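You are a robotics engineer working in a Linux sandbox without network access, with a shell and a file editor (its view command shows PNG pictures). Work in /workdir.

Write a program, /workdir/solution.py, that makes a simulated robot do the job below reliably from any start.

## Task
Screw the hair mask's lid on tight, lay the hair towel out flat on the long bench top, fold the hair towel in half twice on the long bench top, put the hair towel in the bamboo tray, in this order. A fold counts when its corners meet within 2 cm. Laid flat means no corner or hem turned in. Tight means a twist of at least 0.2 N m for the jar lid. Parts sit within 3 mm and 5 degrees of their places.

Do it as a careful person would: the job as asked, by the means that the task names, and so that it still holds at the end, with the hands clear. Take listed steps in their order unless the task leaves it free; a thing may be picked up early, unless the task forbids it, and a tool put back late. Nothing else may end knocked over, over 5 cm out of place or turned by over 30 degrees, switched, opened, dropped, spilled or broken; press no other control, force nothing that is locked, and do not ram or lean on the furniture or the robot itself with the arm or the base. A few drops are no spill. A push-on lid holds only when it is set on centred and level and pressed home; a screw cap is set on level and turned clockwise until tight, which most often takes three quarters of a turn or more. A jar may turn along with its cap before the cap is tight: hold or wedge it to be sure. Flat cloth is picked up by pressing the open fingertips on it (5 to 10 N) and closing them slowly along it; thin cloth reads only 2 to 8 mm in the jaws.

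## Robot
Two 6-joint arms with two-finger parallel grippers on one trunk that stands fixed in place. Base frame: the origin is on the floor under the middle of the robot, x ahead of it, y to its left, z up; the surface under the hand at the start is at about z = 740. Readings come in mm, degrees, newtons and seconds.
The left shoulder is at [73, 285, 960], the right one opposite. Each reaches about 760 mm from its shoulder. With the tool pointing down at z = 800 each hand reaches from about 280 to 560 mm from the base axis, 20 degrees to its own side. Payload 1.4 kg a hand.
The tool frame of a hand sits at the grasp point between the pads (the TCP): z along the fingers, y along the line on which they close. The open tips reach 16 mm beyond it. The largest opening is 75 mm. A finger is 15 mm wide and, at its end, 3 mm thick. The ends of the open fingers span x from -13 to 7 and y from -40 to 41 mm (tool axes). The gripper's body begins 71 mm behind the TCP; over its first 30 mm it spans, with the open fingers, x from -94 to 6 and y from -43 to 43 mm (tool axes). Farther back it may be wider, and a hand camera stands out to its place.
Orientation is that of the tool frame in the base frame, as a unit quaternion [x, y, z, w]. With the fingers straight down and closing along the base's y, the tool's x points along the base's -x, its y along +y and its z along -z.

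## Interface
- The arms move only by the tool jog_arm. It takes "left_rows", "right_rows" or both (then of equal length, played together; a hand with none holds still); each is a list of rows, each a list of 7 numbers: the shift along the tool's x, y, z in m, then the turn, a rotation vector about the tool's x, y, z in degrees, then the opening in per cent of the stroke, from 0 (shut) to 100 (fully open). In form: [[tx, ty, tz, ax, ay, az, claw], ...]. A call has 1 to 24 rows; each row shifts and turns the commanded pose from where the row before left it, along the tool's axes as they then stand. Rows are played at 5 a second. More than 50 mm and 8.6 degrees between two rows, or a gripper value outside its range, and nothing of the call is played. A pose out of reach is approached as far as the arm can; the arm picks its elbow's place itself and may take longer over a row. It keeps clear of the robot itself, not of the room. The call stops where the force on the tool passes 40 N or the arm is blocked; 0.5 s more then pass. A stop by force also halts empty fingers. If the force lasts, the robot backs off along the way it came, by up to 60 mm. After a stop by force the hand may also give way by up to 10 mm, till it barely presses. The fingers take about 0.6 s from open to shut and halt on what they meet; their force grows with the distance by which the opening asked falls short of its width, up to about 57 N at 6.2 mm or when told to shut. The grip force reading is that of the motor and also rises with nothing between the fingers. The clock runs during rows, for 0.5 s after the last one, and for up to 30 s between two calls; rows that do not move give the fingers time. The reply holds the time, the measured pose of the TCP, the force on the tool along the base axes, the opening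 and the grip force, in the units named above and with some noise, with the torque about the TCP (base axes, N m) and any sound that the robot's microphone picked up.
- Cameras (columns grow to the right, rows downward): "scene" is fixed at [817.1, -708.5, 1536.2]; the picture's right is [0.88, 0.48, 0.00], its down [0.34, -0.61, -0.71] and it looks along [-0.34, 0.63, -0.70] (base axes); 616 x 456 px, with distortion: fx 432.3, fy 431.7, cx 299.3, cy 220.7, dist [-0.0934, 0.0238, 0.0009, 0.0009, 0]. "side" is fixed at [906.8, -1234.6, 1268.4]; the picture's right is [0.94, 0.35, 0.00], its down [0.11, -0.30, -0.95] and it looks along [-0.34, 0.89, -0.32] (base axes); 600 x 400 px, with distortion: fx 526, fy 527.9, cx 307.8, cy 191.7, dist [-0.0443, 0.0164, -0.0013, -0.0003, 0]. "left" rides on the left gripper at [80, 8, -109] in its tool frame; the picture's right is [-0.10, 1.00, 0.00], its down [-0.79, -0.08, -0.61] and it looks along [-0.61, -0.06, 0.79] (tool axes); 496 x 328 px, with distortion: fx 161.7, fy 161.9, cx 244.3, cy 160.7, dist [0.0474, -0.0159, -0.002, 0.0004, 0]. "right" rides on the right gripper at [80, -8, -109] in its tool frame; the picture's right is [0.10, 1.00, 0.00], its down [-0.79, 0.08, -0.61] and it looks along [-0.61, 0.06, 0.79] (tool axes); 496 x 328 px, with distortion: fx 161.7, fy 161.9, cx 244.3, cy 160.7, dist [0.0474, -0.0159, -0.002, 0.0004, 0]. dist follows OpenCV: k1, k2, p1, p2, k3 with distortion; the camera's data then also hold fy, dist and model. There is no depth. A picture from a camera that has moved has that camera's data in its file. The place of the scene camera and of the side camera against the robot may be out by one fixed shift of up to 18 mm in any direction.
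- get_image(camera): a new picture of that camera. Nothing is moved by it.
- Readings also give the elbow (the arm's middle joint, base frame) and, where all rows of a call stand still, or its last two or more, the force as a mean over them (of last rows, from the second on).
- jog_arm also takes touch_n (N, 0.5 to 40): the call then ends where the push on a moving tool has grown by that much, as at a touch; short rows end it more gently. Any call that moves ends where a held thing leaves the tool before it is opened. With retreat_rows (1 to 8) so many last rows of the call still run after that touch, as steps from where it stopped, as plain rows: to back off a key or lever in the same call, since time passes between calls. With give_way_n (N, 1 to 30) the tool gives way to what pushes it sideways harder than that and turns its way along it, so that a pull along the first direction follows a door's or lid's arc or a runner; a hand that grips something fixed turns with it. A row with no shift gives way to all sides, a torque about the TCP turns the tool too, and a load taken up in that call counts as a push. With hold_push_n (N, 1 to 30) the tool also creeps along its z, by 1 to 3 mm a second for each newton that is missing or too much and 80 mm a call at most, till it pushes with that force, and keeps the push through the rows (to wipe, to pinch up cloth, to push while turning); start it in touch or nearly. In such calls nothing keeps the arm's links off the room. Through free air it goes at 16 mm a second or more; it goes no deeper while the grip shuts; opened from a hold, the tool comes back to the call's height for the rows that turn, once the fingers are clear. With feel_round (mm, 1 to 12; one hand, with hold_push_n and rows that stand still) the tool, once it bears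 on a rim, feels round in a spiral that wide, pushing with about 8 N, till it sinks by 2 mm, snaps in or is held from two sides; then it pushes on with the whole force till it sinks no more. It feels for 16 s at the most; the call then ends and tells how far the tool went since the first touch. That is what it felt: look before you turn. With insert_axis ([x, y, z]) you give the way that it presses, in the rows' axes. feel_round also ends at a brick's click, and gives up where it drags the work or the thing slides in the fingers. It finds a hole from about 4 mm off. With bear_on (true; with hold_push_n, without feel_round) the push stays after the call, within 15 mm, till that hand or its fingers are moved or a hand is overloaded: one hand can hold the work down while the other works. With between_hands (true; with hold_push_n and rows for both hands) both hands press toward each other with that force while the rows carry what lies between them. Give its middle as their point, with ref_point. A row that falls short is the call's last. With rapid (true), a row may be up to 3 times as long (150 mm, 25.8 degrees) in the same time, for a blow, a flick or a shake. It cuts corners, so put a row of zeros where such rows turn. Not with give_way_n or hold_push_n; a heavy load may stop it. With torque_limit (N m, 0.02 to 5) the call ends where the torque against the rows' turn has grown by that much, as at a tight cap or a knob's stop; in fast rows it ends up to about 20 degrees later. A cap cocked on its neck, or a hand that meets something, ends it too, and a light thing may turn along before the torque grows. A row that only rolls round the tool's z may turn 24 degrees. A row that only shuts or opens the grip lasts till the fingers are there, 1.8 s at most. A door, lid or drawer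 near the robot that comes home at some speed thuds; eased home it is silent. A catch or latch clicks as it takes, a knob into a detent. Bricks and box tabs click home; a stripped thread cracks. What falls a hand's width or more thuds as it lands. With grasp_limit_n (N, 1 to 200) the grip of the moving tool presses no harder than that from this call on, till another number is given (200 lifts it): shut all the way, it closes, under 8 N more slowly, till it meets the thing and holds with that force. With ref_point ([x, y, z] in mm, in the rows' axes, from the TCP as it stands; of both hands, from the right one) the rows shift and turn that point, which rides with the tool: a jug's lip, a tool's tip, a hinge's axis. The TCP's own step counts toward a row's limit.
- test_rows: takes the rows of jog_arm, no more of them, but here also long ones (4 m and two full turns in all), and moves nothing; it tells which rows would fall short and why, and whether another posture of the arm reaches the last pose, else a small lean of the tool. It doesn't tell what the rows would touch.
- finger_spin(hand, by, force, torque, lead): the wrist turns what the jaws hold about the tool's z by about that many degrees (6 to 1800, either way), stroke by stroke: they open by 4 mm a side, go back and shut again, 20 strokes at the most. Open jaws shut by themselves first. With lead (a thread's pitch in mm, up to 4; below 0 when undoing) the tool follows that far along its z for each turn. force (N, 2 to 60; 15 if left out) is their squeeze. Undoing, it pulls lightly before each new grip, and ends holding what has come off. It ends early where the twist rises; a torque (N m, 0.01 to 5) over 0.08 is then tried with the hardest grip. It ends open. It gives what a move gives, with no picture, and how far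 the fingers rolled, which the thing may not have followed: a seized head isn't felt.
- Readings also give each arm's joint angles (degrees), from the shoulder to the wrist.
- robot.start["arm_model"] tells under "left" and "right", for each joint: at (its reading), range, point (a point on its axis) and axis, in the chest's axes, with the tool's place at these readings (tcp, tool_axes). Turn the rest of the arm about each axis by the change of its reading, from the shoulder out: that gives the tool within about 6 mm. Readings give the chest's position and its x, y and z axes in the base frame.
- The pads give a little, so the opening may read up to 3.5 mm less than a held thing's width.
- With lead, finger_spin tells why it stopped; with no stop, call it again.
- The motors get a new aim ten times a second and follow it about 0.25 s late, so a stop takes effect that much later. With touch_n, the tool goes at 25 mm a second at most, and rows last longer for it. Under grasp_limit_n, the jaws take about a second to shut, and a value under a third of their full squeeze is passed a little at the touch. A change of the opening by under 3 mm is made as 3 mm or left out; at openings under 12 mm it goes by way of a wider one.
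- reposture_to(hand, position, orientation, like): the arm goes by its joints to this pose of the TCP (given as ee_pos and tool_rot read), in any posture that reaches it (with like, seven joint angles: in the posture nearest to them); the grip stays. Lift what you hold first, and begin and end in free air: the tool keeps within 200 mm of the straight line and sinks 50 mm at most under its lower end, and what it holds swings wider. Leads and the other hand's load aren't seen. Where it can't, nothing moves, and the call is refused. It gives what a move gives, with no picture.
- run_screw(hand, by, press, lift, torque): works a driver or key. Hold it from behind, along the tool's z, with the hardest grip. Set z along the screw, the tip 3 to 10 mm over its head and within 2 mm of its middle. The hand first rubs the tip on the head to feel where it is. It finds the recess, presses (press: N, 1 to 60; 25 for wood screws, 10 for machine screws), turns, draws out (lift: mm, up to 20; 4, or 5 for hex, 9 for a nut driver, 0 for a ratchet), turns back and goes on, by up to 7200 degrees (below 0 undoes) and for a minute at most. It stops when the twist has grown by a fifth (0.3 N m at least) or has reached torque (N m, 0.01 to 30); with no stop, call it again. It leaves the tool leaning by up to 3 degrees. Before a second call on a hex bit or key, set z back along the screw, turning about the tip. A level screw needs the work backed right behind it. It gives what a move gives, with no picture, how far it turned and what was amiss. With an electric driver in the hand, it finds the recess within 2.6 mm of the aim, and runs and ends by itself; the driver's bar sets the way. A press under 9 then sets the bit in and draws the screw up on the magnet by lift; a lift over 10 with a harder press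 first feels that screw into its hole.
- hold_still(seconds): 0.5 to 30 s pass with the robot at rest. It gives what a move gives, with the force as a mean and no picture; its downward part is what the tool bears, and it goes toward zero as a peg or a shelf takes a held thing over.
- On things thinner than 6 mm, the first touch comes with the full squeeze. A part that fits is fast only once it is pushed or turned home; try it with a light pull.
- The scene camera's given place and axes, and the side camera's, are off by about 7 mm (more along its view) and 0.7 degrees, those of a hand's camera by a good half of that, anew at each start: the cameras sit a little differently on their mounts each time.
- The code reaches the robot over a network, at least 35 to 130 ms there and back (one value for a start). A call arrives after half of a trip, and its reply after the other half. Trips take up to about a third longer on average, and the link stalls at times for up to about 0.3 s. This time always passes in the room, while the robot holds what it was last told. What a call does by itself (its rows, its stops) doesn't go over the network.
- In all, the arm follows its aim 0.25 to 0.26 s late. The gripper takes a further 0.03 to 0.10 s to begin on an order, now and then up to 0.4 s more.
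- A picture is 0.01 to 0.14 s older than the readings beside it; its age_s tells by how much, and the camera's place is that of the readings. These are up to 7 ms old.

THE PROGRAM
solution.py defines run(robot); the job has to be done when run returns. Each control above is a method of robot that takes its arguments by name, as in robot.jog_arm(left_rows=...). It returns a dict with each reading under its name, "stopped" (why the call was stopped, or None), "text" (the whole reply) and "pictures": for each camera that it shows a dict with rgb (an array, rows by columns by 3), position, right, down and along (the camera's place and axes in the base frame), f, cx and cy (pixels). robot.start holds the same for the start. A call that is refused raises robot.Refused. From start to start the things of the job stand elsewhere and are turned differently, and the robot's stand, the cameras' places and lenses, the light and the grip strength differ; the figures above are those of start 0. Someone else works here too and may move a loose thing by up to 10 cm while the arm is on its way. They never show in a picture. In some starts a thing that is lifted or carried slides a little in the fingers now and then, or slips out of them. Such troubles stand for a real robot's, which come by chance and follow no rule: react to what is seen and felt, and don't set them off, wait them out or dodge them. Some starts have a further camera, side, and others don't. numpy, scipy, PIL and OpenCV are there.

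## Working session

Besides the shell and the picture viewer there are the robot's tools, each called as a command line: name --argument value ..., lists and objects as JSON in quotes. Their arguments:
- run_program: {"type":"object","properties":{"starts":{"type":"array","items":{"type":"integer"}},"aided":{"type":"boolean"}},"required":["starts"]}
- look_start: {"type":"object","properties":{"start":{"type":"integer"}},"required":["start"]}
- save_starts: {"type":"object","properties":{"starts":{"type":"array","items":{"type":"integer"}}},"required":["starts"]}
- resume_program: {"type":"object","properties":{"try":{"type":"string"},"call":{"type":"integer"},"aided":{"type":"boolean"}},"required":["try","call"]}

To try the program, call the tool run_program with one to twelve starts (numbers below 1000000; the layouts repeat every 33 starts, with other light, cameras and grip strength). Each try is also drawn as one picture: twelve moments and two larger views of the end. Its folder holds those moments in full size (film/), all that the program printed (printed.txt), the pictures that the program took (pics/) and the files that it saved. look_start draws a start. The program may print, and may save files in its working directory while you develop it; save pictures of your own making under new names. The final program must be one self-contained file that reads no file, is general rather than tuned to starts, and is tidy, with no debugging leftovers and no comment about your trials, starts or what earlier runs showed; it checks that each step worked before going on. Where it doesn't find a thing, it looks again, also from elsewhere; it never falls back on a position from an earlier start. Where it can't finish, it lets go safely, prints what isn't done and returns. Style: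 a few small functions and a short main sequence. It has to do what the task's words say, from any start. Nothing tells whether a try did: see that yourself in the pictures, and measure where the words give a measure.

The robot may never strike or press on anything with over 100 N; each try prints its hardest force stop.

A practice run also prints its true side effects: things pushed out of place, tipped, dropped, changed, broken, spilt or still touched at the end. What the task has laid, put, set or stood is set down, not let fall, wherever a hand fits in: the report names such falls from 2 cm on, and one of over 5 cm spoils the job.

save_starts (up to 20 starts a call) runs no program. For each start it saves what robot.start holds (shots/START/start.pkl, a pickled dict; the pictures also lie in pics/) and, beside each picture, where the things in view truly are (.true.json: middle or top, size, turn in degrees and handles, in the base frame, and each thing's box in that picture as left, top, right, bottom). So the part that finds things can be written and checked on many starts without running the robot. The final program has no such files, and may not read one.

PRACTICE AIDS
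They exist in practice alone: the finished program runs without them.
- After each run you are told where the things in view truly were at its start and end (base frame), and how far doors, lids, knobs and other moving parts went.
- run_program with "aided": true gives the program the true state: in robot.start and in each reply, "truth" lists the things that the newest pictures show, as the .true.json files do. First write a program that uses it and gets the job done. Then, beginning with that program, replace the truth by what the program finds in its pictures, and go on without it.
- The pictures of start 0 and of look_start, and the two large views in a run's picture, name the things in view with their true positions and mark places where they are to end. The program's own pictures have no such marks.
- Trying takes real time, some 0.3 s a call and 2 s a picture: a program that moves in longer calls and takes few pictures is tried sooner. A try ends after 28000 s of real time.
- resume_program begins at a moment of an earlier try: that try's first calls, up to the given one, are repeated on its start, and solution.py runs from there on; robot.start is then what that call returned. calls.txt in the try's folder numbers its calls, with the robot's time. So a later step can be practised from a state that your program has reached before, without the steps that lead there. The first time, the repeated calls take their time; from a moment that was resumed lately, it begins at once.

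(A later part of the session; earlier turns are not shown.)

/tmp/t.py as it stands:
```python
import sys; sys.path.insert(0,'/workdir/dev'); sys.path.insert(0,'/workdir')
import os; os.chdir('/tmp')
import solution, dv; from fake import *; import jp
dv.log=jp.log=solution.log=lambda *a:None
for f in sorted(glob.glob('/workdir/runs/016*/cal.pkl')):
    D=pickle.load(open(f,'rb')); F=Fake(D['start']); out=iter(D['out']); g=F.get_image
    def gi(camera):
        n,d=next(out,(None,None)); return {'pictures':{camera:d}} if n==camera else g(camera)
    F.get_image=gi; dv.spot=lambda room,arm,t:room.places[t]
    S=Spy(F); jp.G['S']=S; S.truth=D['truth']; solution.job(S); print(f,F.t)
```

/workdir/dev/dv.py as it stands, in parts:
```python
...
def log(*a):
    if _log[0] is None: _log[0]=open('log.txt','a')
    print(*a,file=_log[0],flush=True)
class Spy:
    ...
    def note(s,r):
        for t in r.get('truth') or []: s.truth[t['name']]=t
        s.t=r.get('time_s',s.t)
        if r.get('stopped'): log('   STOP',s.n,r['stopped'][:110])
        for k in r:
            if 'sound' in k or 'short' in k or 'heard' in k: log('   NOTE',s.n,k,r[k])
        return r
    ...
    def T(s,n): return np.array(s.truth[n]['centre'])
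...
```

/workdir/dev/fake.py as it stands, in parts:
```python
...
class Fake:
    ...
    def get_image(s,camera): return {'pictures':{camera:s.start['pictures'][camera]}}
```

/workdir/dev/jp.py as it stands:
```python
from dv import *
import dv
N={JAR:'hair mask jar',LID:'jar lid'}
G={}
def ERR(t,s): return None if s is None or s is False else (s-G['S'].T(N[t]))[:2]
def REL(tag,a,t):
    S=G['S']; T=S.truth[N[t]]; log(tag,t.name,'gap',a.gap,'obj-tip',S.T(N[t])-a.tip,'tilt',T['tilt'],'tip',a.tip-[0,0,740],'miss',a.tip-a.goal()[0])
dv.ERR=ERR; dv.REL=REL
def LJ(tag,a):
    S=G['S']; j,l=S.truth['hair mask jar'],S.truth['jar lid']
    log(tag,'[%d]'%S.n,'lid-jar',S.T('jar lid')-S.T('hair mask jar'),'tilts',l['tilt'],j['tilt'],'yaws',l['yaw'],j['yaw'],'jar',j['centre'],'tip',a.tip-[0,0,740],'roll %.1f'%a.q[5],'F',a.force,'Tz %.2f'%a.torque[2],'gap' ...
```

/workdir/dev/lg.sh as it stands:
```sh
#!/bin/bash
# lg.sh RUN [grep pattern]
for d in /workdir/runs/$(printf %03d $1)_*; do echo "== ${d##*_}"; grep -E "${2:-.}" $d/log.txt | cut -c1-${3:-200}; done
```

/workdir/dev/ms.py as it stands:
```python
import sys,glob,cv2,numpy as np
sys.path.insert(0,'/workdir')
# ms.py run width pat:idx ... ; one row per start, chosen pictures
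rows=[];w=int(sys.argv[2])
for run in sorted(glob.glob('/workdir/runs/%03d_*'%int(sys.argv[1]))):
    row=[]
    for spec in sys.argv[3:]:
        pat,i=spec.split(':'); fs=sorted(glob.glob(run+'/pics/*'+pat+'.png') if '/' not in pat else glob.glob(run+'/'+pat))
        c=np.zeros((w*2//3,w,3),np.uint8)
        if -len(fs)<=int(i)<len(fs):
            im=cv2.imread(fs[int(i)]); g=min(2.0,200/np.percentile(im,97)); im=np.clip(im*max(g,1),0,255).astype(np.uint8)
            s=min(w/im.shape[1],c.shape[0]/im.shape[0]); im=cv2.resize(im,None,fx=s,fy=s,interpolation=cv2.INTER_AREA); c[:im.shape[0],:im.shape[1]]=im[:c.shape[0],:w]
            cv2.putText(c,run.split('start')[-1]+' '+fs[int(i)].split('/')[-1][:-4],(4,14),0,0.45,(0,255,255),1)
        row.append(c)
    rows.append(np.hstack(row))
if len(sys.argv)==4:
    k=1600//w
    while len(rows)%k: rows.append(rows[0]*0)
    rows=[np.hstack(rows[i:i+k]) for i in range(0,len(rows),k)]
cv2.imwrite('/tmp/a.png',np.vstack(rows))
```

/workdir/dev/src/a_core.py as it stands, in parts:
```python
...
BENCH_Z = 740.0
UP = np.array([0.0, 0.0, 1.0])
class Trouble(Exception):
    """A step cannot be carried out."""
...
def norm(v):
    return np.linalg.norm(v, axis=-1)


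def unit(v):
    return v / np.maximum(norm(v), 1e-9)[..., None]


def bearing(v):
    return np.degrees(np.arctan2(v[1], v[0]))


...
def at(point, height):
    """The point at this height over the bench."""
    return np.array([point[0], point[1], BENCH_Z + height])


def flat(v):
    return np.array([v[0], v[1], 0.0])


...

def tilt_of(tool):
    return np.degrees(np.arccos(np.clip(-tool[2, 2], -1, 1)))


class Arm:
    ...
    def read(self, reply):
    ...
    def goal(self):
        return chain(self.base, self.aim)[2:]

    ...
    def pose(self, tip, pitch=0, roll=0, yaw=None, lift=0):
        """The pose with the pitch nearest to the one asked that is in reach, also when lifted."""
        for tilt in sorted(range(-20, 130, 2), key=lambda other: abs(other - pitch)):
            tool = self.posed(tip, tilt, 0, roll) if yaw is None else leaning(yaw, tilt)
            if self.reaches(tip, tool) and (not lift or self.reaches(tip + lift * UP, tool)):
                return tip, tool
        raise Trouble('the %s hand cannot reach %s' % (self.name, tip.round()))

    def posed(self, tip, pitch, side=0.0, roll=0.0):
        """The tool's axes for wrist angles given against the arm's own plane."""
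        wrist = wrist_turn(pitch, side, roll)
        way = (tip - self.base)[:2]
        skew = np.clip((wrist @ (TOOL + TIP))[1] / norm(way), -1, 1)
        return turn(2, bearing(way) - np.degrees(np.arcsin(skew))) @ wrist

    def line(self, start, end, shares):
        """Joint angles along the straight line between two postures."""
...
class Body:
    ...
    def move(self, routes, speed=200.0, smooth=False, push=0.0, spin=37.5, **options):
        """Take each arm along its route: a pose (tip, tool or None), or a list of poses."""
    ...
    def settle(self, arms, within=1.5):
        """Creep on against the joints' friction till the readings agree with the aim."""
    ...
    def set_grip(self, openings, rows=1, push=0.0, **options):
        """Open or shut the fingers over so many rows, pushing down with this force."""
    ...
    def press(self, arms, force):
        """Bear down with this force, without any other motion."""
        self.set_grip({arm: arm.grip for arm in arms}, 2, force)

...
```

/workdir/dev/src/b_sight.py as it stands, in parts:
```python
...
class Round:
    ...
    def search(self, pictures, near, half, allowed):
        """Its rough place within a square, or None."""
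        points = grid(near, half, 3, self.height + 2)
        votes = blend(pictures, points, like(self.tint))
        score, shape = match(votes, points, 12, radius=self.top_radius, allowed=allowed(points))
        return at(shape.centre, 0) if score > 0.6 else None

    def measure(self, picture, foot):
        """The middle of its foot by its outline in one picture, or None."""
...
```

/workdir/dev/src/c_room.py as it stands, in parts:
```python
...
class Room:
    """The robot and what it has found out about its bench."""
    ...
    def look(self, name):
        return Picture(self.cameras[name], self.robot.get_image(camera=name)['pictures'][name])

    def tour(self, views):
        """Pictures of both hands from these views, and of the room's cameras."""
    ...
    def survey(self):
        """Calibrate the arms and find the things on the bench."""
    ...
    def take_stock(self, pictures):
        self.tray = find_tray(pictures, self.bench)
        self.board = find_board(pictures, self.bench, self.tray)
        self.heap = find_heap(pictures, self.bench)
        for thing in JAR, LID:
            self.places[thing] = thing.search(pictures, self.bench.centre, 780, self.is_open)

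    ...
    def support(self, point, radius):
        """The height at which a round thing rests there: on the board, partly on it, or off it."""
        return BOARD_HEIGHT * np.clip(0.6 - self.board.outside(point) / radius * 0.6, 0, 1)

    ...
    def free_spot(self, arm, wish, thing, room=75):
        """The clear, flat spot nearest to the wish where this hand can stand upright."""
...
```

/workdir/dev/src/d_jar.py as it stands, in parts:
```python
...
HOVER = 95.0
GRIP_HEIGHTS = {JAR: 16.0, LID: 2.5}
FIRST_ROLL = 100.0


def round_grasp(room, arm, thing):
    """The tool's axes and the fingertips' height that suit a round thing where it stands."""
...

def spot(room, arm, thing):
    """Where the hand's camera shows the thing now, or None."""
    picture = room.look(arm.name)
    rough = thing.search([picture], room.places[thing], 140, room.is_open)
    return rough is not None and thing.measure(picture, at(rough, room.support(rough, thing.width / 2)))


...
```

```bash
cd /workdir; dev/lg.sh 17 . 215 | head -130
```

```text
== start10
survey 23.2 [-0.5  1.6 -2.3  3.   1.1 -1.1] [-0.5  1.8 -2.7  3.1  1.1 -1.2] [414.4  68.4 740. ] [375.4 -84.6 740. ]
seen jar [407.4  69.  747.1] [-6.6  4. ] height 22.29565401402642 tilt 0.0
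gripped jar gap 54.7 obj-tip [ 3.6 -5.2 13.4] tilt 0 tip [407.4  67.2  22.6] miss [ 0.1 -1.8  0.3]
set jar gap 74.9 obj-tip [  5.2 -10.   15.8] tilt 0 tip [287.8  29.   12.2] miss [-2.2 -1.  -1. ]
centred jar gap 54.7 obj-tip [  3.3 -12.5   8.4] tilt 0 tip [290.7  31.5  19.6] miss [0.7 1.5 1.6]
centred jar gap 54.7 obj-tip [  3.1 -10.4   9.8] tilt 0 tip [290.9  30.4  18.2] miss [0.9 0.4 0.2]
left jar gap 74.6 obj-tip [ 2.8 -9.7  9.7] tilt 0 tip [291.2  29.7  18.3] miss [ 1.2 -0.3  0.3]
seen lid [376.7 -84.3 740. ] [-0.3  3.7] height 2.5 tilt 0.0
gripped lid gap 57.0 obj-tip [ 2.2 -6.1  4.5] tilt 0 tip [376.8 -84.9   2.5] miss [ 0.1 -0.5 -0. ]
set lid gap 74.9 obj-tip [ 4.1 -9.6  4.4] tilt 0 tip [347.9 -39.4   2.6] miss [-2.1  0.6  2.1]
centred lid gap 56.6 obj-tip [  2.7 -10.    2.9] tilt 0 tip [351.3 -39.    5.1] miss [1.3 1.  0.6]
floor 1.3106140467095884
centred lid gap 57.0 obj-tip [ 3.5 -9.9  4.1] tilt 0 tip [349.5 -40.1   2.9] miss [-0.5 -0.1 -1.4]
over [85] lid-jar [24.  9. 37.] tilts 0 0 yaws 75.0 -31.0 jar [271.0, 11.0, 768.0] tip [290.3  30.7  62.9] roll 99.9 F [-2.3 -6.6 -0.3] Tz 0.00 gap 57.0
on 4 [88] lid-jar [24.  9. 35.] tilts 0 0 yaws 75.0 -31.0 jar [271.0, 11.0, 768.0] tip [289.5  31.4  60.1] roll 99.6 F [ 2.6  2.6 11.7] Tz -0.01 gap 57.0
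on 15 [89] lid-jar [24.  9. 35.] tilts 0 0 yaws 75.0 -31.0 jar [271.0, 11.0, 768.0] tip [288.2  30.7  58.2] roll 99.7 F [ 0.8  3.4 21.2] Tz -0.09 gap 57.0
turn [90] lid-jar [ 19. -17.  34.] tilts 2 0 yaws 8.0 -86.0 jar [269.0, 31.0, 768.0] tip [282.5  22.4  56.8] roll 35.7 F [-3.  -4.  18.2] Tz 0.10 gap 57.0
turn [91] lid-jar [ -7. -25.  35.] tilts 1 0 yaws -68.0 -132.0 jar [282.0, 43.0, 768.0] tip [271.1  25.   57.9] roll -34.1 F [-0.2  3.  17.2] Tz 0.18 gap 57.0
turn [92] lid-jar [-22.  -9.  35.] tilts 1 0 yaws -134.0 -160.0 jar [299.0, 43.0, 768.0] tip [272.9  42.2  58.3] roll -98.2 F [-3.1 -1.3 17.2] Tz 0.25 gap 57.0
open [94] lid-jar [-35. -23.   1.] tilts 90 0 yaws -61.0 -160.0 jar [299.0, 43.0, 768.0] tip [286.   38.2  58.5] roll -99.9 F [-0.6  1.1  1.9] Tz 0.07 gap 74.9
   NOTE 95 heard thud
again [102] lid-jar [-128.  -65. -715.] tilts 0 0 yaws -135.0 -28.0 jar [308.0, 0.0, 768.0] tip [296.   30.2  55.9] roll 101.0 F [-1.7 -2.  23.4] Tz -0.05 gap 0.0
turn [103] lid-jar [-128.  -65. -715.] tilts 0 0 yaws -135.0 -28.0 jar [308.0, 0.0, 768.0] tip [293.8  26.5  56. ] roll 34.9 F [-1.2 -1.2 17.2] Tz 0.05 gap 0.0
turn [104] lid-jar [-128.  -65. -715.] tilts 0 0 yaws -135.0 -28.0 jar [308.0, 0.0, 768.0] tip [291.5  26.3  56.2] roll -34.7 F [ 2.8  4.4 17.1] Tz 0.09 gap 0.0
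turn [105] lid-jar [-128.  -65. -715.] tilts 0 0 yaws -135.0 -29.0 jar [308.0, 0.0, 768.0] tip [289.4  26.9  56.5] roll -99.9 F [ 1.7  0.3 18.5] Tz 0.12 gap 0.0
up [116] lid-jar [-124. -117. -715.] tilts 0 0 yaws -135.0 -16.0 jar [304.0, 52.0, 768.0] tip [290.   15.9  60.8] roll 19.9 F [ 2.   3.7 -1. ] Tz -0.02 gap 0.0
held [123] lid-jar [-124. -117. -715.] tilts 0 0 yaws -135.0 -16.0 jar [304.0, 52.0, 768.0] tip [290.1  15.7  61. ] roll 19.9 F [ 0.8  4.3 -1.2] Tz -0.02 gap 0.0
left 0.0 [390.4 197.2 872.6] [-1.7  0.   0.2]
tight True [127] lid-jar [-124. -117. -715.] tilts 0 0 yaws -135.0 -15.0 jar [304.0, 52.0, 768.0] tip [290.5  30.7  58. ] roll -107.1 F [ 0.1 -2.1 -0.9] Tz 0.00 gap 0.0
  Ltorque [ 0.   0.1 -0.2]
tight True [132] lid-jar [-140. -140. -715.] tilts 0 0 yaws -135.0 3.0 jar [320.0, 75.0, 768.0] tip [291.   32.4  58.8] roll -107.1 F [ 4.1  4.7 -0.8] Tz 0.07 gap 0.0
  Ltorque [0.1 0.3 0.2]
tight True [137] lid-jar [-140. -141. -715.] tilts 0 0 yaws -135.0 3.0 jar [320.0, 76.0, 768.0] tip [291.4  32.1  59.6] roll -106.8 F [ 2.8  2.  -1.3] Tz 0.05 gap 0.0
  Ltorque [ 0.1 -0.3  0.1]
tight True [142] lid-jar [-140. -141. -715.] tilts 0 0 yaws -135.0 3.0 jar [320.0, 76.0, 768.0] tip [291.5  32.6  59.8] roll -107.0 F [-2.7 -3.3 -1. ] Tz 0.08 gap 0.0
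  Ltorque [ 0.   0.1 -0.2]
more 16.9 [146] lid-jar [-140. -142. -715.] tilts 0 0 yaws -135.0 3.0 jar [320.0, 77.0, 768.0] tip [292.1  34.8  65.4] roll 16.7 F [-4.8 -6.2  1. ] Tz -0.01 gap 0.0
  Ltorque [0.1 0.7 0.2]
more 13.9 [147] lid-jar [-140. -142. -715.] tilts 0 0 yaws -135.0 3.0 jar [320.0, 77.0, 768.0] tip [291.7  34.4  65. ] roll 13.8 F [-2.9 -5.8  0.3] Tz 0.06 gap 0.0
  Ltorque [0.2 0.  0.2]
more 10.9 [148] lid-jar [-140. -142. -715.] tilts 0 0 yaws -135.0 3.0 jar [320.0, 77.0, 768.0] tip [291.6  34.7  65. ] roll 10.4 F [ 1.9  2.6 -0.2] Tz 0.10 gap 0.0
  Ltorque [ 0.   0.6 -0.1]
set jar gap 74.9 obj-tip [ 29.7  49.7 -13.1] tilt 0 tip [290.3  27.3  41.1] miss [ 0.3 -2.7 -7.8]
end [156] lid-jar [-140. -142. -715.] tilts 0 0 yaws -135.0 3.0 jar [320.0, 77.0, 768.0] tip [292.5  27.9 145.3] roll -0.1 F [-1.  -1.8 -3.4] Tz 0.02 gap 74.9
time 256.6
== start20
survey 23.2 [ 1.6  2.1 -2.5  3.1 -3.6  0.5] [-0.4 -1.1  1.6 -1.7  0.8 -1.2] [ 497.9 -312.8  740. ] [ 419.9 -417.8  740. ]
seen jar [ 498.2 -316.   740. ] [-9.8 -1. ] height 16.0 tilt 0.0
gripped jar gap 54.9 obj-tip [11.6  0.1 14.6] tilt 0 tip [ 496.4 -315.1   13.4] miss [-1.7  0.9 -2.6]
set jar gap 74.8 obj-tip [13.3 -1.4 13.6] tilt 0 tip [347.7 -78.6  14.4] miss [-2.3  1.4  0.4]
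centred jar gap 54.9 obj-tip [11.3 -1.8  9.8] tilt 0 tip [351.7 -79.2  18.2] miss [1.7 0.8 0.2]
centred jar gap 55.3 obj-tip [ 4.8 -7.5  9.3] tilt 0 tip [352.2 -79.5  18.7] miss [2.2 0.5 0.7]
left jar gap 74.8 obj-tip [ 5.7 -6.6  9.3] tilt 0 tip [351.3 -80.4  18.7] miss [ 1.3 -0.4  0.7]
seen lid [ 415.3 -425.2  740. ] [-7.7 -4.2] height 2.5 tilt 0.0
gripped lid gap 56.6 obj-tip [7.6 6.5 4.7] tilt 0 tip [ 415.4 -425.5    2.3] miss [ 0.1 -0.3 -0.2]
set lid gap 74.6 obj-tip [ 9.4 -2.1  6.9] tilt 0 tip [ 418.6 -137.9    0.1] miss [-1.4  2.1 -0.4]
centred lid gap 56.4 obj-tip [ 8.  -1.8  1.8] tilt 0 tip [ 422.  -140.2    6.2] miss [ 2.  -0.2  1.7]
floor -2.0909355829567176
centred lid gap 57.0 obj-tip [ 4.9 -6.2  5.8] tilt 0 tip [ 420.1 -139.8    1.2] miss [0.1 0.2 0.3]
over [80] lid-jar [10.  2. 37.] tilts 0 0 yaws 55.0 99.0 jar [349.0, -90.0, 768.0] tip [352.2 -79.3  61.2] roll 100.3 F [-6.1 -4.6  0.1] Tz -0.02 gap 57.0
on 4 [83] lid-jar [11.  3. 35.] tilts 1 0 yaws 55.0 99.0 jar [349.0, -90.0, 768.0] tip [353.  -78.3  57.8] roll 100.3 F [ 1.8  1.7 10.8] Tz -0.03 gap 57.0
on 15 [84] lid-jar [11.  3. 35.] tilts 0 0 yaws 55.0 99.0 jar [349.0, -90.0, 768.0] tip [351.1 -77.6  55.6] roll 100.2 F [-1.1 -0.9 19. ] Tz -0.08 gap 57.0
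turn [85] lid-jar [ 5. -8. 35.] tilts 0 0 yaws -12.0 56.0 jar [346.0, -88.0, 768.0] tip [343.5 -88.5  53.7] roll 35.6 F [-1.3 -0.6 17.2] Tz 0.13 gap 57.0
turn [86] lid-jar [-21. -10.  36.] tilts 4 0 yaws -88.0 55.0 jar [346.0, -88.0, 768.0] tip [319.7 -92.9  55.8] roll -33.4 F [ 1.7  0.8 17.5] Tz 0.18 gap 57.0
turn [87] lid-jar [-30.  18.  36.] tilts 5 0 yaws -155.0 28.0 jar [363.0, -93.0, 768.0] tip [328.6 -70.5  56.9] roll -98.6 F [-1.6  2.4 18.1] Tz 0.13 gap 57.0
open [89] lid-jar [-56.  33. -21.] tilts 180 0 yaws -86.0 26.0 jar [374.0, -93.0, 768.0] tip [348.3 -76.3  55.9] roll -100.2 F [-0.1 -0.1  2. ] Tz 0.01 gap 75.0
again [96] lid-jar [-49.  35. -21.] tilts 180 0 yaws -86.0 34.0 jar [367.0, -95.0, 768.0] tip [349.3 -79.5  47.5] roll 100.3 F [-1.3 -0.6 14.7] Tz 0.03 gap 49.1
turn [97] lid-jar [-38.  52. -21.] tilts 180 0 yaws -86.0 -33.0 jar [356.0, -112.0, 768.0] tip [350.3 -91.9  45.2] roll 36.0 F [-0.6 -3.4 11.3] Tz 0.12 gap 49.0
turn [98] lid-jar [ -9.  55. -23.] tilts 180 5 yaws -85.0 -108.0 jar [326.0, -110.0, 770.0] tip [ 331.5 -101.4   46.6] roll -33.5 F [ 3.2  0.4 13.5] Tz 0.16 gap 49.0
turn [99] lid-jar [ 11.  55. -24.] tilts 180 7 yaws -78.0 -175.0 jar [312.0, -89.0, 771.0] tip [315.9 -93.8  49.3] roll -98.0 F [ 0.4 -1.1 16.2] Tz 0.15 gap 48.8
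up [109] lid-jar [ -20.  141. -171.] tilts 180 0 yaws -69.0 -170.0 jar [348.0, -160.0, 918.0] tip [ 350.4 -149.6  202. ] roll 20.0 F [ 1.5  0.4 -1.3] Tz 0.03 gap 49.0
held [116] lid-jar [ -23.  140. -171.] tilts 180 2 yaws -69.0 -170.0 jar [351.0, -159.0, 918.0] tip [ 352.  -148.8  202. ] roll 19.9 F [ 0.8  1.6 -3. ] Tz 0.03 gap 49.0
left 54.9 [ 352.  -157.9  904.6] [ 0.3 -0.4  0.8]
   STOP 119 stopped in row 3 (right hand): the torque grew by the amount asked; the commanded pose is now the measured one
tight False [119] lid-jar [ -20.  141. -171.] tilts 180 2 yaws -69.0 -171.0 jar [348.0, -160.0, 918.0] tip [ 350.  -149.8  201.2] roll 19.0 F [ 0.3 -0.4 -0.3] Tz -0.02 gap 49.0
  Ltorque [ 0.  -0.2  0. ]
more 16.0 [120] lid-jar [ -19.  142. -171.] tilts 180 2 yaws -69.0 -172.0 jar [347.0, -161.0, 918.0] tip [ 348.8 -151.2  201.6] roll 18.4 F [-2.8 -1.6 -3. ] Tz 0.44 gap 49.0
  Ltorque [ 0.5  0.9 -2.9]
more 13.0 [121] lid-jar [ -15.  144. -171.] tilts 180 2 yaws -69.0 -173.0 jar [343.0, -163.0, 918.0] tip [ 345.8 -153.6  200.9] roll 17.0 F [-5.8 -2.4 -1.4] Tz 0.74 gap 49.0
  Ltorque [-0.4  0.4 -5.6]
more 10.0 [122] lid-jar [ -13.  145. -171.] tilts 180 2 yaws -69.0 -175.0 jar [341.0, -164.0, 918.0] tip [ 344.4 -154.6  201.1] roll 14.9 F [-1.7 -1.  -1.5] Tz 0.87 gap 49.1
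  Ltorque [-0.6  0.6 -7.3]
set jar gap 74.5 obj-tip [  0.9 -11.  -21.5] tilt 0 tip [367.1 -73.   49.5] miss [17.1  7.   2.3]
end [130] lid-jar [-40.  65. -21.] tilts 180 0 yaws -69.0 172.0 jar [368.0, -84.0, 768.0] tip [362.9 -76.3 149. ] roll -4.7 F [-4.7 -3.5 -3.2] Tz 0.02 gap 74.5
time 183.7
== start6
survey 22.0 [-0.9  2.  -2.7  3.6  2.4  1.5] [-0.5  1.7 -2.2  2.7  1.6  3. ] [ 368.2 -249.9  740. ] [ 428.2 -378.9  740. ]
seen jar [ 352.7 -212.7  740. ] [ 4.7 -1.7] height 16.0 tilt 0.0
seen jar [ 324.3 -169.5  740. ] [-2.7  6.5] height 16.0 tilt 0.0
seen jar [ 324.5 -167.3  740. ] [-2.5  8.7] height 16.0 tilt 0.0
gripped jar gap 55.0 obj-tip [ 1.  -7.8 10.9] tilt 0 tip [ 325.  -167.2   17.1] miss [0.4 0.1 1.1]
set jar gap 74.9 obj-tip [  4.2 -10.9  12.8] tilt 0 tip [348.8 -80.1  15.2] miss [-1.2 -0.1  1.2]
centred jar gap 55.0 obj-tip [ 5.7 -8.9 11.4] tilt 0 tip [347.3 -81.1  16.6] miss [-2.7 -1.1 -1.4]
centred jar gap 54.7 obj-tip [ 2.4 -9.2 10.9] tilt 0 tip [349.6 -80.8  17.1] miss [-0.4 -0.8 -0.9]
left jar gap 74.9 obj-tip [ 2.6 -9.  11. ] tilt 0 tip [349.4 -81.   17. ] miss [-0.6 -1.  -1. ]
seen lid [ 424.4 -375.6  744.8] [-4.6 -1.6] height 2.5 tilt 0.0
gripped lid gap 56.6 obj-tip [ 4.3  0.7 11.1] tilt 11 tip [ 423.7 -375.7    0.9] miss [-0.7 -0.1 -1.6]
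set lid gap 74.6 obj-tip [ 5.5 -9.8  7.1] tilt 0 tip [267.5 -39.2  -0.1] miss [-2.5  0.8  4. ]
centred lid gap 56.3 obj-tip [ 6.2 -9.3  2.7] tilt 0 tip [269.8 -40.7   4.3] miss [-0.2 -0.7 -0.2]
floor 2.5567923118355793
centred lid gap 57.0 obj-tip [  5.  -11.1  -3.1] tilt 0 tip [274.  -36.9  10.1] miss [4.  3.1 4.6]
over [91] lid-jar [-28. -33.  41.] tilts 2 0 yaws 73.0 136.0 jar [352.0, -90.0, 768.0] tip [ 321.5 -115.5   72.2] roll 69.2 F [ 1.9 -0.1  0.5] Tz -0.02 gap 57.0
on 4 [94] lid-jar [-31. -34.  35.] tilts 1 0 yaws 73.0 136.0 jar [352.0, -90.0, 768.0] tip [ 317.7 -114.9   65.9] roll 68.2 F [ 2.1  0.8 11. ] Tz -0.02 gap 57.0
on 15 [95] lid-jar [-32. -33.  35.] tilts 1 0 yaws 72.0 135.0 jar [353.0, -90.0, 768.0] tip [ 316.5 -112.8   63.9] roll 67.3 F [ 0.1 -3.2 21.4] Tz -0.01 gap 57.0
turn [96] lid-jar [-55. -20.   4.] tilts 35 90 yaws -4.0 125.0 jar [365.0, -106.0, 768.0] tip [ 303.  -121.7   32.2] roll 5.6 F [-3.6 -1.9  0.5] Tz 0.01 gap 57.0
turn [97] lid-jar [-65. -25.   3.] tilts 35 90 yaws -79.0 125.0 jar [376.0, -113.0, 768.0] tip [ 305.3 -128.    32. ] roll -64.6 F [ 4.7  3.9 -2.3] Tz 0.06 gap 57.0
turn [98] lid-jar [-78. -37.   2.] tilts 40 90 yaws -131.0 125.0 jar [376.0, -112.0, 768.0] tip [ 295.  -135.8   31.4] roll -115.9 F [ 3.   1.2 -1.4] Tz 0.02 gap 57.0
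open [100] lid-jar [-61. -36. -21.] tilts 0 90 yaws -110.0 125.0 jar [376.0, -112.0, 768.0] tip [ 319.4 -120.5   62.6] roll -115.7 F [-1.1  1.3 -1.7] Tz -0.02 gap 74.9
again [108] lid-jar [-61. -36. -21.] tilts 0 90 yaws -110.0 125.0 jar [376.0, -112.0, 768.0] tip [ 291.6 -120.1   34.6] roll 84.6 F [0.6 0.  1.8] Tz 0.00 gap 0.0
turn [109] lid-jar [-61. -36. -21.] tilts 0 90 yaws -110.0 125.0 jar [376.0, -112.0, 768.0] tip [ 308.6 -123.4   33.4] roll 20.3 F [-0.8 -1.1  0.3] Tz 0.07 gap 0.0
turn [110] lid-jar [-61. -36. -21.] tilts 0 90 yaws -110.0 125.0 jar [376.0, -112.0, 768.0] tip [ 312.3 -133.6   32.1] roll -49.2 F [ 3.4  2.1 -0.5] Tz 0.05 gap 0.0
turn [111] lid-jar [-61. -36. -21.] tilts 0 90 yaws -110.0 125.0 jar [376.0, -112.0, 768.0] tip [ 295.8 -142.2   30.8] roll -115.9 F [ 4.   0.9 -1. ] Tz 0.05 gap 0.0
up [124] lid-jar [-61. -36. -21.] tilts 0 90 yaws -110.0 125.0 jar [376.0, -112.0, 768.0] tip [ 299.3 -192.2  212.6] roll 7.8 F [-1.9 -2.3 -1.2] Tz 0.03 gap 0.0
held [128] lid-jar [-61. -36. -21.] tilts 0 90 yaws -110.0 125.0 jar [376.0, -112.0, 768.0] tip [ 299.4 -192.   212.7] roll 7.8 F [-1.9 -1.8 -1.5] Tz 0.04 gap 0.0
left 0.0 [ 353.8 -157.3  904.3] [-0.6  1.   2.5]
tight True [132] lid-jar [-61. -36. -21.] tilts 0 90 yaws -110.0 125.0 jar [376.0, -112.0, 768.0] tip [ 300.5 -198.3  213.1] roll -116.1 F [ 1.4 -0.4  0.3] Tz 0.04 gap 0.0
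  Ltorque [-0.4 -0.4  0. ]
tight True [137] lid-jar [-61. -36. -21.] tilts 0 90 yaws -110.0 125.0 jar [376.0, -112.0, 768.0] tip [ 300.2 -198.6  212.9] roll -115.8 F [ 1.9 -1.7  0.5] Tz 0.05 gap 0.0
  Ltorque [-0.4  0.2 -0.1]
tight True [142] lid-jar [-61. -36. -21.] tilts 0 90 yaws -110.0 125.0 jar [376.0, -112.0, 768.0] tip [ 299.9 -198.6  212.9] roll -115.8 F [4.2 1.9 2.1] Tz 0.03 gap 0.0
  Ltorque [-0.3 -0.2  0. ]
tight True [147] lid-jar [-61. -36. -21.] tilts 0 90 yaws -110.0 125.0 jar [376.0, -112.0, 768.0] tip [ 300.2 -199.2  212.4] roll -115.7 F [ 2.5 -0.5 -0.2] Tz 0.06 gap 0.0
  Ltorque [-0.3 -0.3 -0.2]
more 6.5 [151] lid-jar [-61. -36. -21.] tilts 0 90 yaws -110.0 125.0 jar [376.0, -112.0, 768.0] tip [ 298.3 -200.9  211.1] roll -3.7 F [-3.3  0.  -1.4] Tz 0.04 gap 0.0
  Ltorque [-0.5 -0.1 -0.5]
more 3.5 [152] lid-jar [-61. -36. -21.] tilts 0 90 yaws -110.0 125.0 jar [376.0, -112.0, 768.0] tip [ 298.3 -200.4  210.9] roll -6.8 F [-3.5 -0.2 -1.5] Tz 0.05 gap 0.0
  Ltorque [-0.3 -0.3 -0.1]
more 0.5 [153] lid-jar [-61. -36. -21.] tilts 0 90 yaws -110.0 125.0 jar [376.0, -112.0, 768.0] tip [ 298.6 -200.5  210.9] roll -9.4 F [-2.1 -0.3 -0.1] Tz 0.01 gap 0.0
  Ltorque [-0.5  0.1  0. ]
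```

```bash
cd /workdir; python3 dev/lidfit.py | cut -c1-230; python3 dev/ms.py 17 400 right:-4 right:-3 right:-2 right:-1; dev/lg.sh 17 'seen|grip|set|centred|over' 130 | sed -n '/start7/,$p'
```

```text
start11 none          rms [1.31 2.11 1.47] 0.49 g [ 1.1 -0.7 -5.1] off [0. 0. 0. 0. 0. 0.] flex [0. 0. 0. 0.] play 
start11 off           rms [1.09 1.71 1.01] 0.33 g [-0.1 -0.5 -7.3] off [ 0.07  0.53 -0.23  0.44  0.   -0.  ] flex [0. 0. 0. 0.] play 
start11 off+flex      rms [0.87 1.81 0.75] 0.32 g [ 0.1 -0.5 -5.6] off [ 0.08  0.58 -1.13  0.67 -0.03 -0.  ] flex [-0.02  0.13  0.48  0.7 ] play 
start11 off+flex+sgn  rms [0.78 1.8  0.75] 0.32 g [ 0.1 -0.5 -5.9] off [ 0.09  0.34 -0.6   0.62 -0.04 -0.  ] flex [-0.03  0.14  0.1   0.33] play [ 0.    0.34 -0.6   0.22  0.01  2.04]
     tip err mean [-1.01  0.62 -1.54] std [0.78 0.58 1.17] tau std [0.   2.13 0.32 0.4  0.07 0.01] mean [ 0.    7.55  4.92  0.38 -0.    0.  ]
start11 off+flex+dir  rms [0.77 1.32 0.72] 0.32 g [-0.4 -0.6 -5.4] off [ 0.15  0.52 -1.03  0.92 -0.05 -0.  ] flex [-0.01  0.09  0.12  1.78] play [-0.21  0.03  0.08 -0.11 -0.04  0.29]
start24 none          rms [2.59 4.42 3.18] 1.65 g [ 3.   1.4 -4.5] off [0. 0. 0. 0. 0. 0.] flex [0. 0. 0. 0.] play 
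start24 off           rms [2.   3.78 2.39] 0.64 g [ 2.   1.5 -7.3] off [-0.88  1.28 -1.16  1.37  2.   -0.  ] flex [ 0.  0.  0. -0.] play 
start24 off+flex      rms [1.68 4.07 1.  ] 0.59 g [ 2.1  1.7 -5.4] off [-0.85  2.53 -3.92  2.12  1.87 -0.  ] flex [-0.13  0.38  0.71 -0.24] play 
start24 off+flex+sgn  rms [1.65 4.06 0.99] 0.59 g [ 2.2  1.7 -5.6] off [-0.84  1.3  -2.01  2.09  1.86 -0.  ] flex [-0.13  0.4   0.37 -1.45] play [-0.    1.3  -2.01  0.18  0.11  2.89]
     tip err mean [-0.82  0.09 -2.14] std [1.46 1.22 2.95] tau std [0.   2.13 0.32 0.4  0.07 0.01] mean [ 0.    7.55  4.92  0.38 -0.    0.  ]
start24 off+flex+dir  rms [1.55 3.34 0.89] 0.56 g [ 1.1  1.7 -5.8] off [-0.7   2.42 -3.71  2.11  1.73  0.  ] flex [-0.11  0.36  0.6  -0.88] play [-0.44 -0.02  0.05  0.04 -0.31 -0.11]
runs/009_start29/cal.pkl 19
start3/ none          rms [1.28 1.7  1.39] 1.41 g [-0.6  0.5 -6.3] off [0. 0. 0. 0. 0. 0.] flex [0. 0. 0. 0.] play 
start3/ off           rms [1.04 0.91 0.64] 0.41 g [-0.6  0.2 -7.6] off [-1.04  0.05  0.37 -0.42  2.38 -0.  ] flex [ 0.  0. -0. -0.] play 
start3/ off+flex      rms [0.91 0.96 0.64] 0.39 g [-0.5  0.2 -6. ] off [-1.04 -0.34  0.   -0.39  2.35 -0.  ] flex [0.02 0.07 0.32 1.11] play 
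start3/ off+flex+sgn  rms [0.88 0.94 0.64] 0.40 g [-0.5  0.2 -6.1] off [-1.03 -0.17 -0.01 -0.41  2.35 -0.  ] flex [ 0.02  0.08  0.15 -1.21] play [-0.   -0.17 -0.01  0.11  0.27  0.94]
     tip err mean [-0.27  0.19 -0.18] std [0.99 1.42 1.37] tau std [0.   2.12 0.32 0.4  0.07 0.01] mean [ 0.    7.56  4.92  0.38 -0.    0.  ]
start3/ off+flex+dir  rms [0.82 0.84 0.62] 0.40 g [-0.8  0.3 -6.3] off [-1.01 -0.44  0.04 -0.52  2.32  0.  ] flex [0.03 0.08 0.49 1.4 ] play [-0.08 -0.06 -0.05  0.08 -0.    0.36]
== start7
seen jar [ 385.4 -425.9  742.1] [-3.6 -4.9] height 18.562057147146483 tilt 0.0
gripped jar gap 57.5 obj-tip [ 1.   0.9 12.6] tilt 10 tip [ 387.  -425.9   20.4] miss [ 1.5 -0.   1.9]
set jar gap 75.1 obj-tip [ 5.8 -1.5 14.8] tilt 0 tip [346.2 -79.5  13.2] miss [-3.8  0.5 -1.3]
centred jar gap 54.7 obj-tip [ 3.1 -1.   9.7] tilt 0 tip [349.9 -81.   18.3] miss [-0.1 -1.   0.3]
centred jar gap 55.1 obj-tip [ 2.2 -3.9  9.5] tilt 0 tip [349.8 -80.1  18.5] miss [-0.2 -0.1  0.5]
seen lid [ 496.9 -375.6  740.9] [-2.1 -2.6] height 2.5 tilt 0.0
gripped lid gap 57.1 obj-tip [1.3 0.1 9.5] tilt 9 tip [ 497.7 -375.1    2.5] miss [0.8 0.5 0. ]
set lid gap 75.1 obj-tip [ 4.  -0.6  7.5] tilt 0 tip [ 386.  -160.4   -0.5] miss [-4.  -0.4 -0.5]
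centred lid gap 56.4 obj-tip [ 2.9 -2.2  5.2] tilt 0 tip [ 388.1 -160.8    1.8] miss [-1.9 -0.8 -2.7]
centred lid gap 56.8 obj-tip [ 1.1 -1.7  3.2] tilt 0 tip [ 389.9 -161.3    3.8] miss [-0.1 -1.3  0.2]
over [85] lid-jar [15.  0. 38.] tilts 0 0 yaws 154.0 44.0 jar [336.0, -83.0, 768.0] tip [349.6 -79.9  63.4] roll 99.7 F [0.7 0.4 1
set jar gap 74.8 obj-tip [-62.    6.7 -14. ] tilt 0 tip [350.  -80.7  42. ] miss [-0.  -0.7 -7.8]
```

View /tmp/a.png

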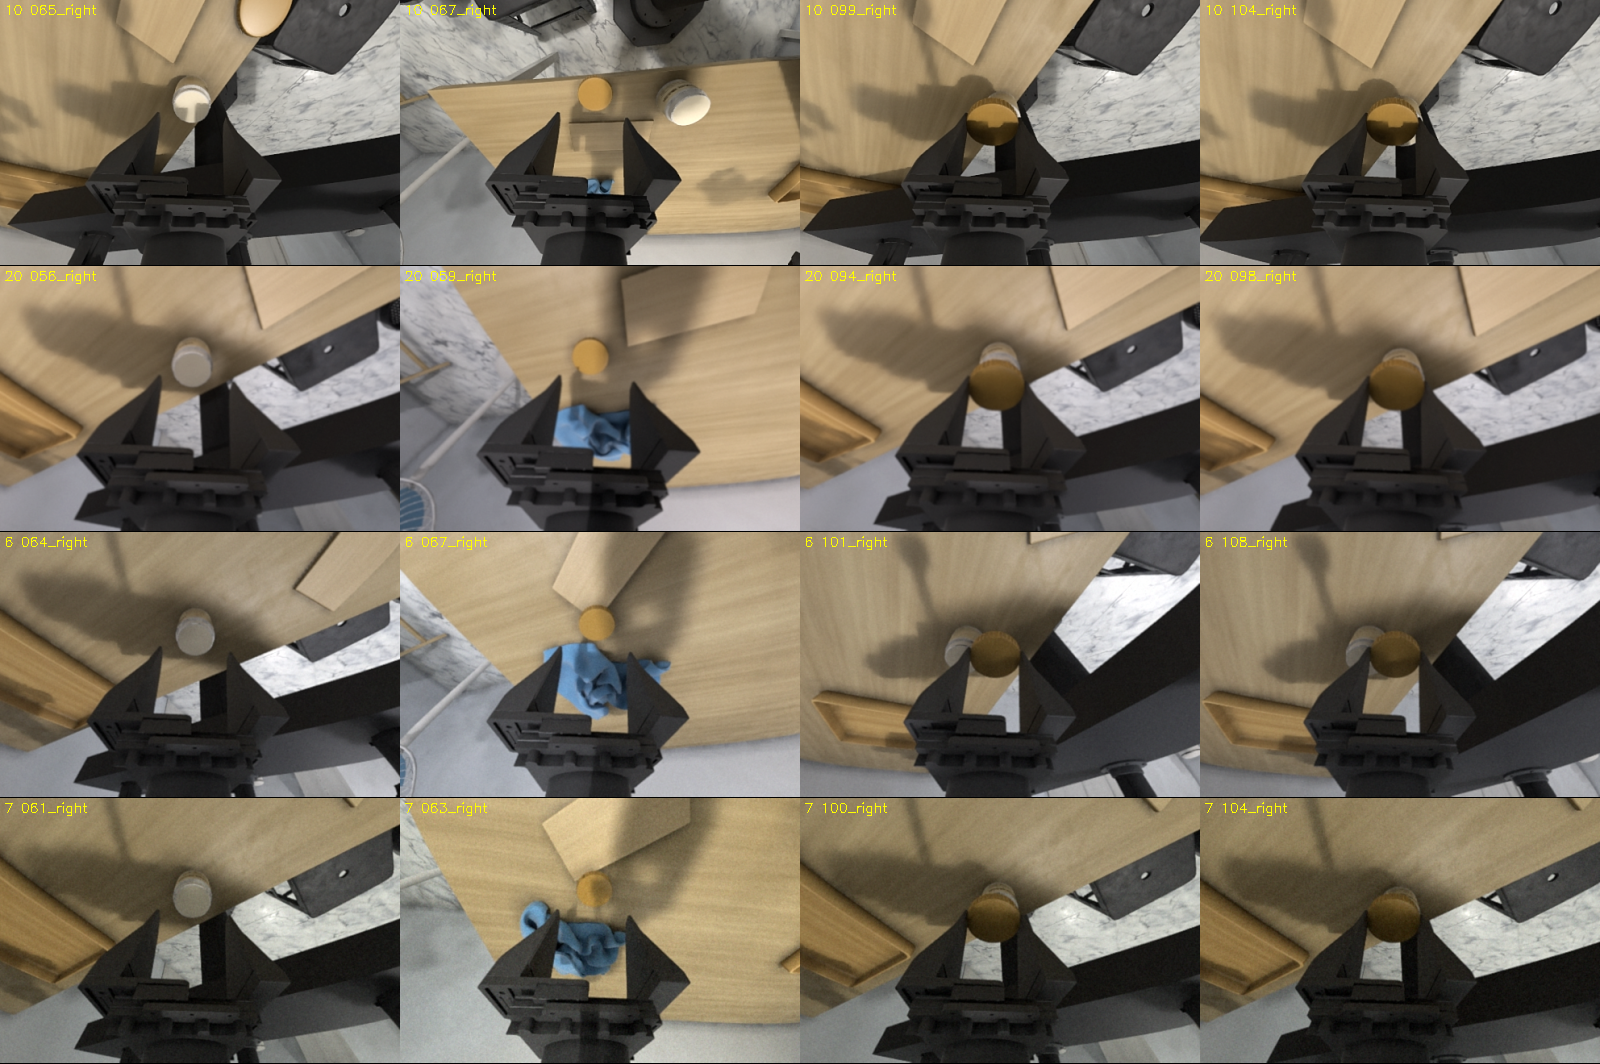

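```bash
cd /workdir; python3 - <<'E'
s=open('dev/dv.py').read()
s=s.replace("        for k in r:\n","        for line in (r.get('text') or '').split('\\n'):\n            if re.search('short|clear|limit|reach|itself',line): log('   TEXT',s.n,line[:300])\n        for k in r:\n")
open('dev/dv.py','w').write(s)
s=open('dev/src/d_jar.py').read()
s=s[:s.index("def spot(room")]+'''def sight(room, picture, thing):
    """Where the picture shows the thing, near its last place, or None."""
    rough = thing.search([picture], room.places[thing], 140, room.is_open)
    return None if rough is None else thing.measure(picture, at(rough, room.support(rough, thing.width / 2)))


def pick_up(room, arm, thing):
    """Hover till the thing shows right under the hand, grip it and lift it a little.

    Returns the height of the fingertips over the thing's foot.
    """
    body = room.body
    for _ in range(10):
        tool, height = round_grasp(room, arm, thing)
        arm.grip = 75
        body.move({arm: arm.pose(at(room.places[thing], HOVER), tilt_of(tool), yaw=yaw_of(tool))})
        seen = sight(room, room.look(arm.name), thing)
        log('seen',thing.name,seen,ERR(thing,seen),'height %.0f'%height,'tilt %.0f'%tilt_of(tool))
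        if seen is None:
            room.take_stock(room.tour(VIEWS))
            continue
        moved, room.places[thing] = norm(flat(seen - room.places[thing])), seen
        if moved > 4:
            continue
        body.move({arm: [(at(seen, height + 70), tool), (at(seen, height), tool)]}, speed=120)
        body.settle([arm])
        body.set_grip({arm: 0}, 5)
        REL('gripped',arm,thing)
        body.move({arm: (at(seen, height + CARRY), tool)}, speed=100)
        if abs(arm.gap - thing.width) < 6:
            return height - (seen[2] - BENCH_Z)
        body.move({arm: (at(seen, height), tool)})
        body.set_grip({arm: 75}, 3)
        body.move({arm: (at(seen, height + 70), tool)})
    raise Trouble('the %s could not be picked up' % thing.name)


def upright(arm, point, height, roll=0):
    return at(point, height), arm.posed(at(point, height), 0, 0, roll)


def carried(arm, point, height):
    """The pose over the point that faces outward and keeps what is held as level as it is."""
    return arm.pose(at(point, height), tilt_of(arm.goal()[1]))


def let_go(body, arm, point, height):
    """Lower what is held till it rests, and open the fingers."""
    body.move({arm: (at(point, height - 1), None)}, speed=60)
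    body.press([arm], 2)
    body.set_grip({arm: 75}, 4)


def set_down(room, arm, thing, spot, height):
    room.body.move({arm: carried(arm, spot, height + CARRY)}, speed=150, smooth=True)
    let_go(room.body, arm, spot, height)
    room.places[thing] = spot
    REL('set',arm,thing)
    room.body.move({arm: upright(arm, spot, HOVER)})


def lay_lid_on(room, arm, height):
    """Steer the held lid by the hand's camera, lay it on the jar and let go. Returns the hand's place."""
    body, aim = room.body, room.places[JAR]
    body.move({arm: (arm.goal()[0] + (HOVER - CARRY) * UP, None)})
    for _ in range(8):
        beyond = 45 * unit(flat(aim - arm.base))
        body.move({arm: carried(arm, aim + beyond, HOVER + height)}, speed=150)
        body.settle([arm], 1.0)
        picture = room.look(arm.name)
        jar, lid = sight(room, picture, JAR), LID.measure(picture, arm.tip - height * UP)
        log('lay: jar',jar,ERR(JAR,jar),'lid',None if lid is None else lid-arm.tip,ERR(LID,lid))
        if jar is None:
            raise Trouble('the jar is not where it was set down')
        room.places[JAR] = jar
        miss = flat(jar + beyond - (arm.tip if lid is None else lid))
        aim = aim + miss
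        if norm(miss) < 2.5:
            break
    body.move({arm: [carried(arm, aim, HOVER + height), carried(arm, aim, JAR.height + 8 + height)]}, speed=100)
    body.settle([arm], 1.0)
    LJ('over',arm)
    let_go(body, arm, aim, SEATED + height)
    LJ('laid',arm)
    return aim


def align(body, arm, place):
    """Close the jaws on jar and lid together from several sides, till the lid drops onto the neck."""
    for roll in 0, 90, 45, 0:
        body.move({arm: upright(arm, place, 32, roll)}, speed=80)
        body.settle([arm])
        body.set_grip({arm: 50}, 6)
        body.set_grip({arm: 75}, 3)
        LJ('clamp',arm)
'''
s=s.replace("FIRST_ROLL = 100.0\n","CARRY = 28.0\nSEATED = 50.5\n")
open('dev/src/d_jar.py','w').write(s)
s=open('dev/src/a_core.py').read()
s=s.replace('''def tilt_of(tool):''','''def yaw_of(tool):
    return bearing(tool[:, 1]) - 90


def tilt_of(tool):''')
open('dev/src/a_core.py','w').write(s)
s=open('dev/jp.py').read()
s=s.replace("def LJ(tag,a):","def LJ(tag,a,more=''):").replace(",'jar',j['centre'],",",'jar-tip',(j['centre']-a.tip)[:2],").replace(",'F',a.force,",",").replace("'gap',a.gap)\n","'gap',a.gap,more)\n")+"dv.LJ=LJ\n"
open('dev/jp.py','w').write(s)
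E
cat > solution.py <<'E'
import sys; sys.path.insert(0,'/workdir/dev')
from jp import *
def job(S):
    room=Room(S); b=room.body; L,R=b.arms; room.survey()
    log('survey',S.t,R.offset,L.offset,room.places[JAR],room.places[LID])
    b.move({L:L.pose(at([330,250],200),30),R:R.pose(at([400,-300],170))})
    h=pick_up(room,R,JAR); W=room.free_spot(R,[380,-130],JAR,100); set_down(room,R,JAR,W,h)
    h=pick_up(room,R,LID); J=lay_lid_on(room,R,h); align(b,R,J); z=52
    b.move({R:upright(R,J,z,0)},speed=80); b.settle([R]); b.set_grip({R:0},4); LJ('grip',R); S.get_image(camera='right')
    F=12
    b.press([R],F); LJ('press',R)
    b.move({R:upright(R,J,z,95)},push=5); LJ('back',R)
    for k in range(2):
        for r in (30,-35,-100):
            b.move({R:upright(R,J,z-1,r)},push=F); LJ('turn',R)
        if k==0:
            b.press([R],0); b.set_grip({R:75},3); LJ('open',R); b.move({R:upright(R,J,z-1,95)}); b.settle([R]); b.set_grip({R:0},4); b.press([R],F); LJ('again',R)
    b.press([R],0); b.set_grip({R:75},3); b.move({R:upright(R,J,z-2,10)}); b.settle([R]); b.set_grip({R:0},4)
    M=at([350,-150],165); p=M+UP*(z-2-12)
    tool=L.posed(M,90); 
    b.move({R:[upright(R,J,80,10),upright(R,p,p[2]-740,10)],L:[L.pose(at([330,100],200),60),L.pose(M-tool[:,2]*80,90)]}); b.settle([R]); LJ('up',R); S.get_image(camera='left')
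    b.move({L:(M+tool[:,2]*8,tool)},speed=100); b.settle([L]); b.set_grip({L:0},5); LJ('held',R); log('left',L.gap,S.T('hair mask jar')-L.tip,L.force); S.get_image(camera='left');S.get_image(camera='scene')
    for k in range(4):
        ok=b.move({R:upright(R,p,p[2]-740,-105)},spin=20,torque_limit=0.3); LJ('tight %s'%ok,R,L.torque*10)
        if not ok: break
        b.set_grip({R:75},3); b.move({R:upright(R,p,p[2]-740,10)}); b.set_grip({R:0},4)
    r=R.q[5]
    for k in range(3):
        r-=3
        if r<-112: break
        b.move({R:upright(R,p,p[2]-740,r)},spin=10); LJ('more %.1f'%r,R,L.torque*10)
    b.move({R:upright(R,p,p[2]-740,R.q[5])}); b.set_grip({R:0,L:75},3); b.move({L:L.pose(M-tool[:,2]*80,90)}); b.move({L:L.pose(at([330,250],200),30)})
    set_down(room,R,JAR,W,z-2); LJ('end',R); log('time',S.t)
def run(robot):
    S=Spy(robot); G['S']=S
    try: job(S)
    except Exception as e:
        import traceback; log(traceback.format_exc())
E
sed -i 's/dv.spot=lambda room,arm,t:room.places\[t\]/dv.sight=lambda room,p,t:room.places[t]/' /tmp/t.py; cp /tmp/t.py dev/t_dry.py; python3 dev/t_dry.py
```

```text
/workdir/runs/016_start10/cal.pkl 237.59999999999997
/workdir/runs/016_start14/cal.pkl 239.20000000000005
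/workdir/runs/016_start17/cal.pkl 233.99999999999997
/workdir/runs/016_start2/cal.pkl 236.2
/workdir/runs/016_start20/cal.pkl 236.2
/workdir/runs/016_start26/cal.pkl 233.79999999999998
/workdir/runs/016_start6/cal.pkl 233.6
/workdir/runs/016_start7/cal.pkl 235.79999999999998
```

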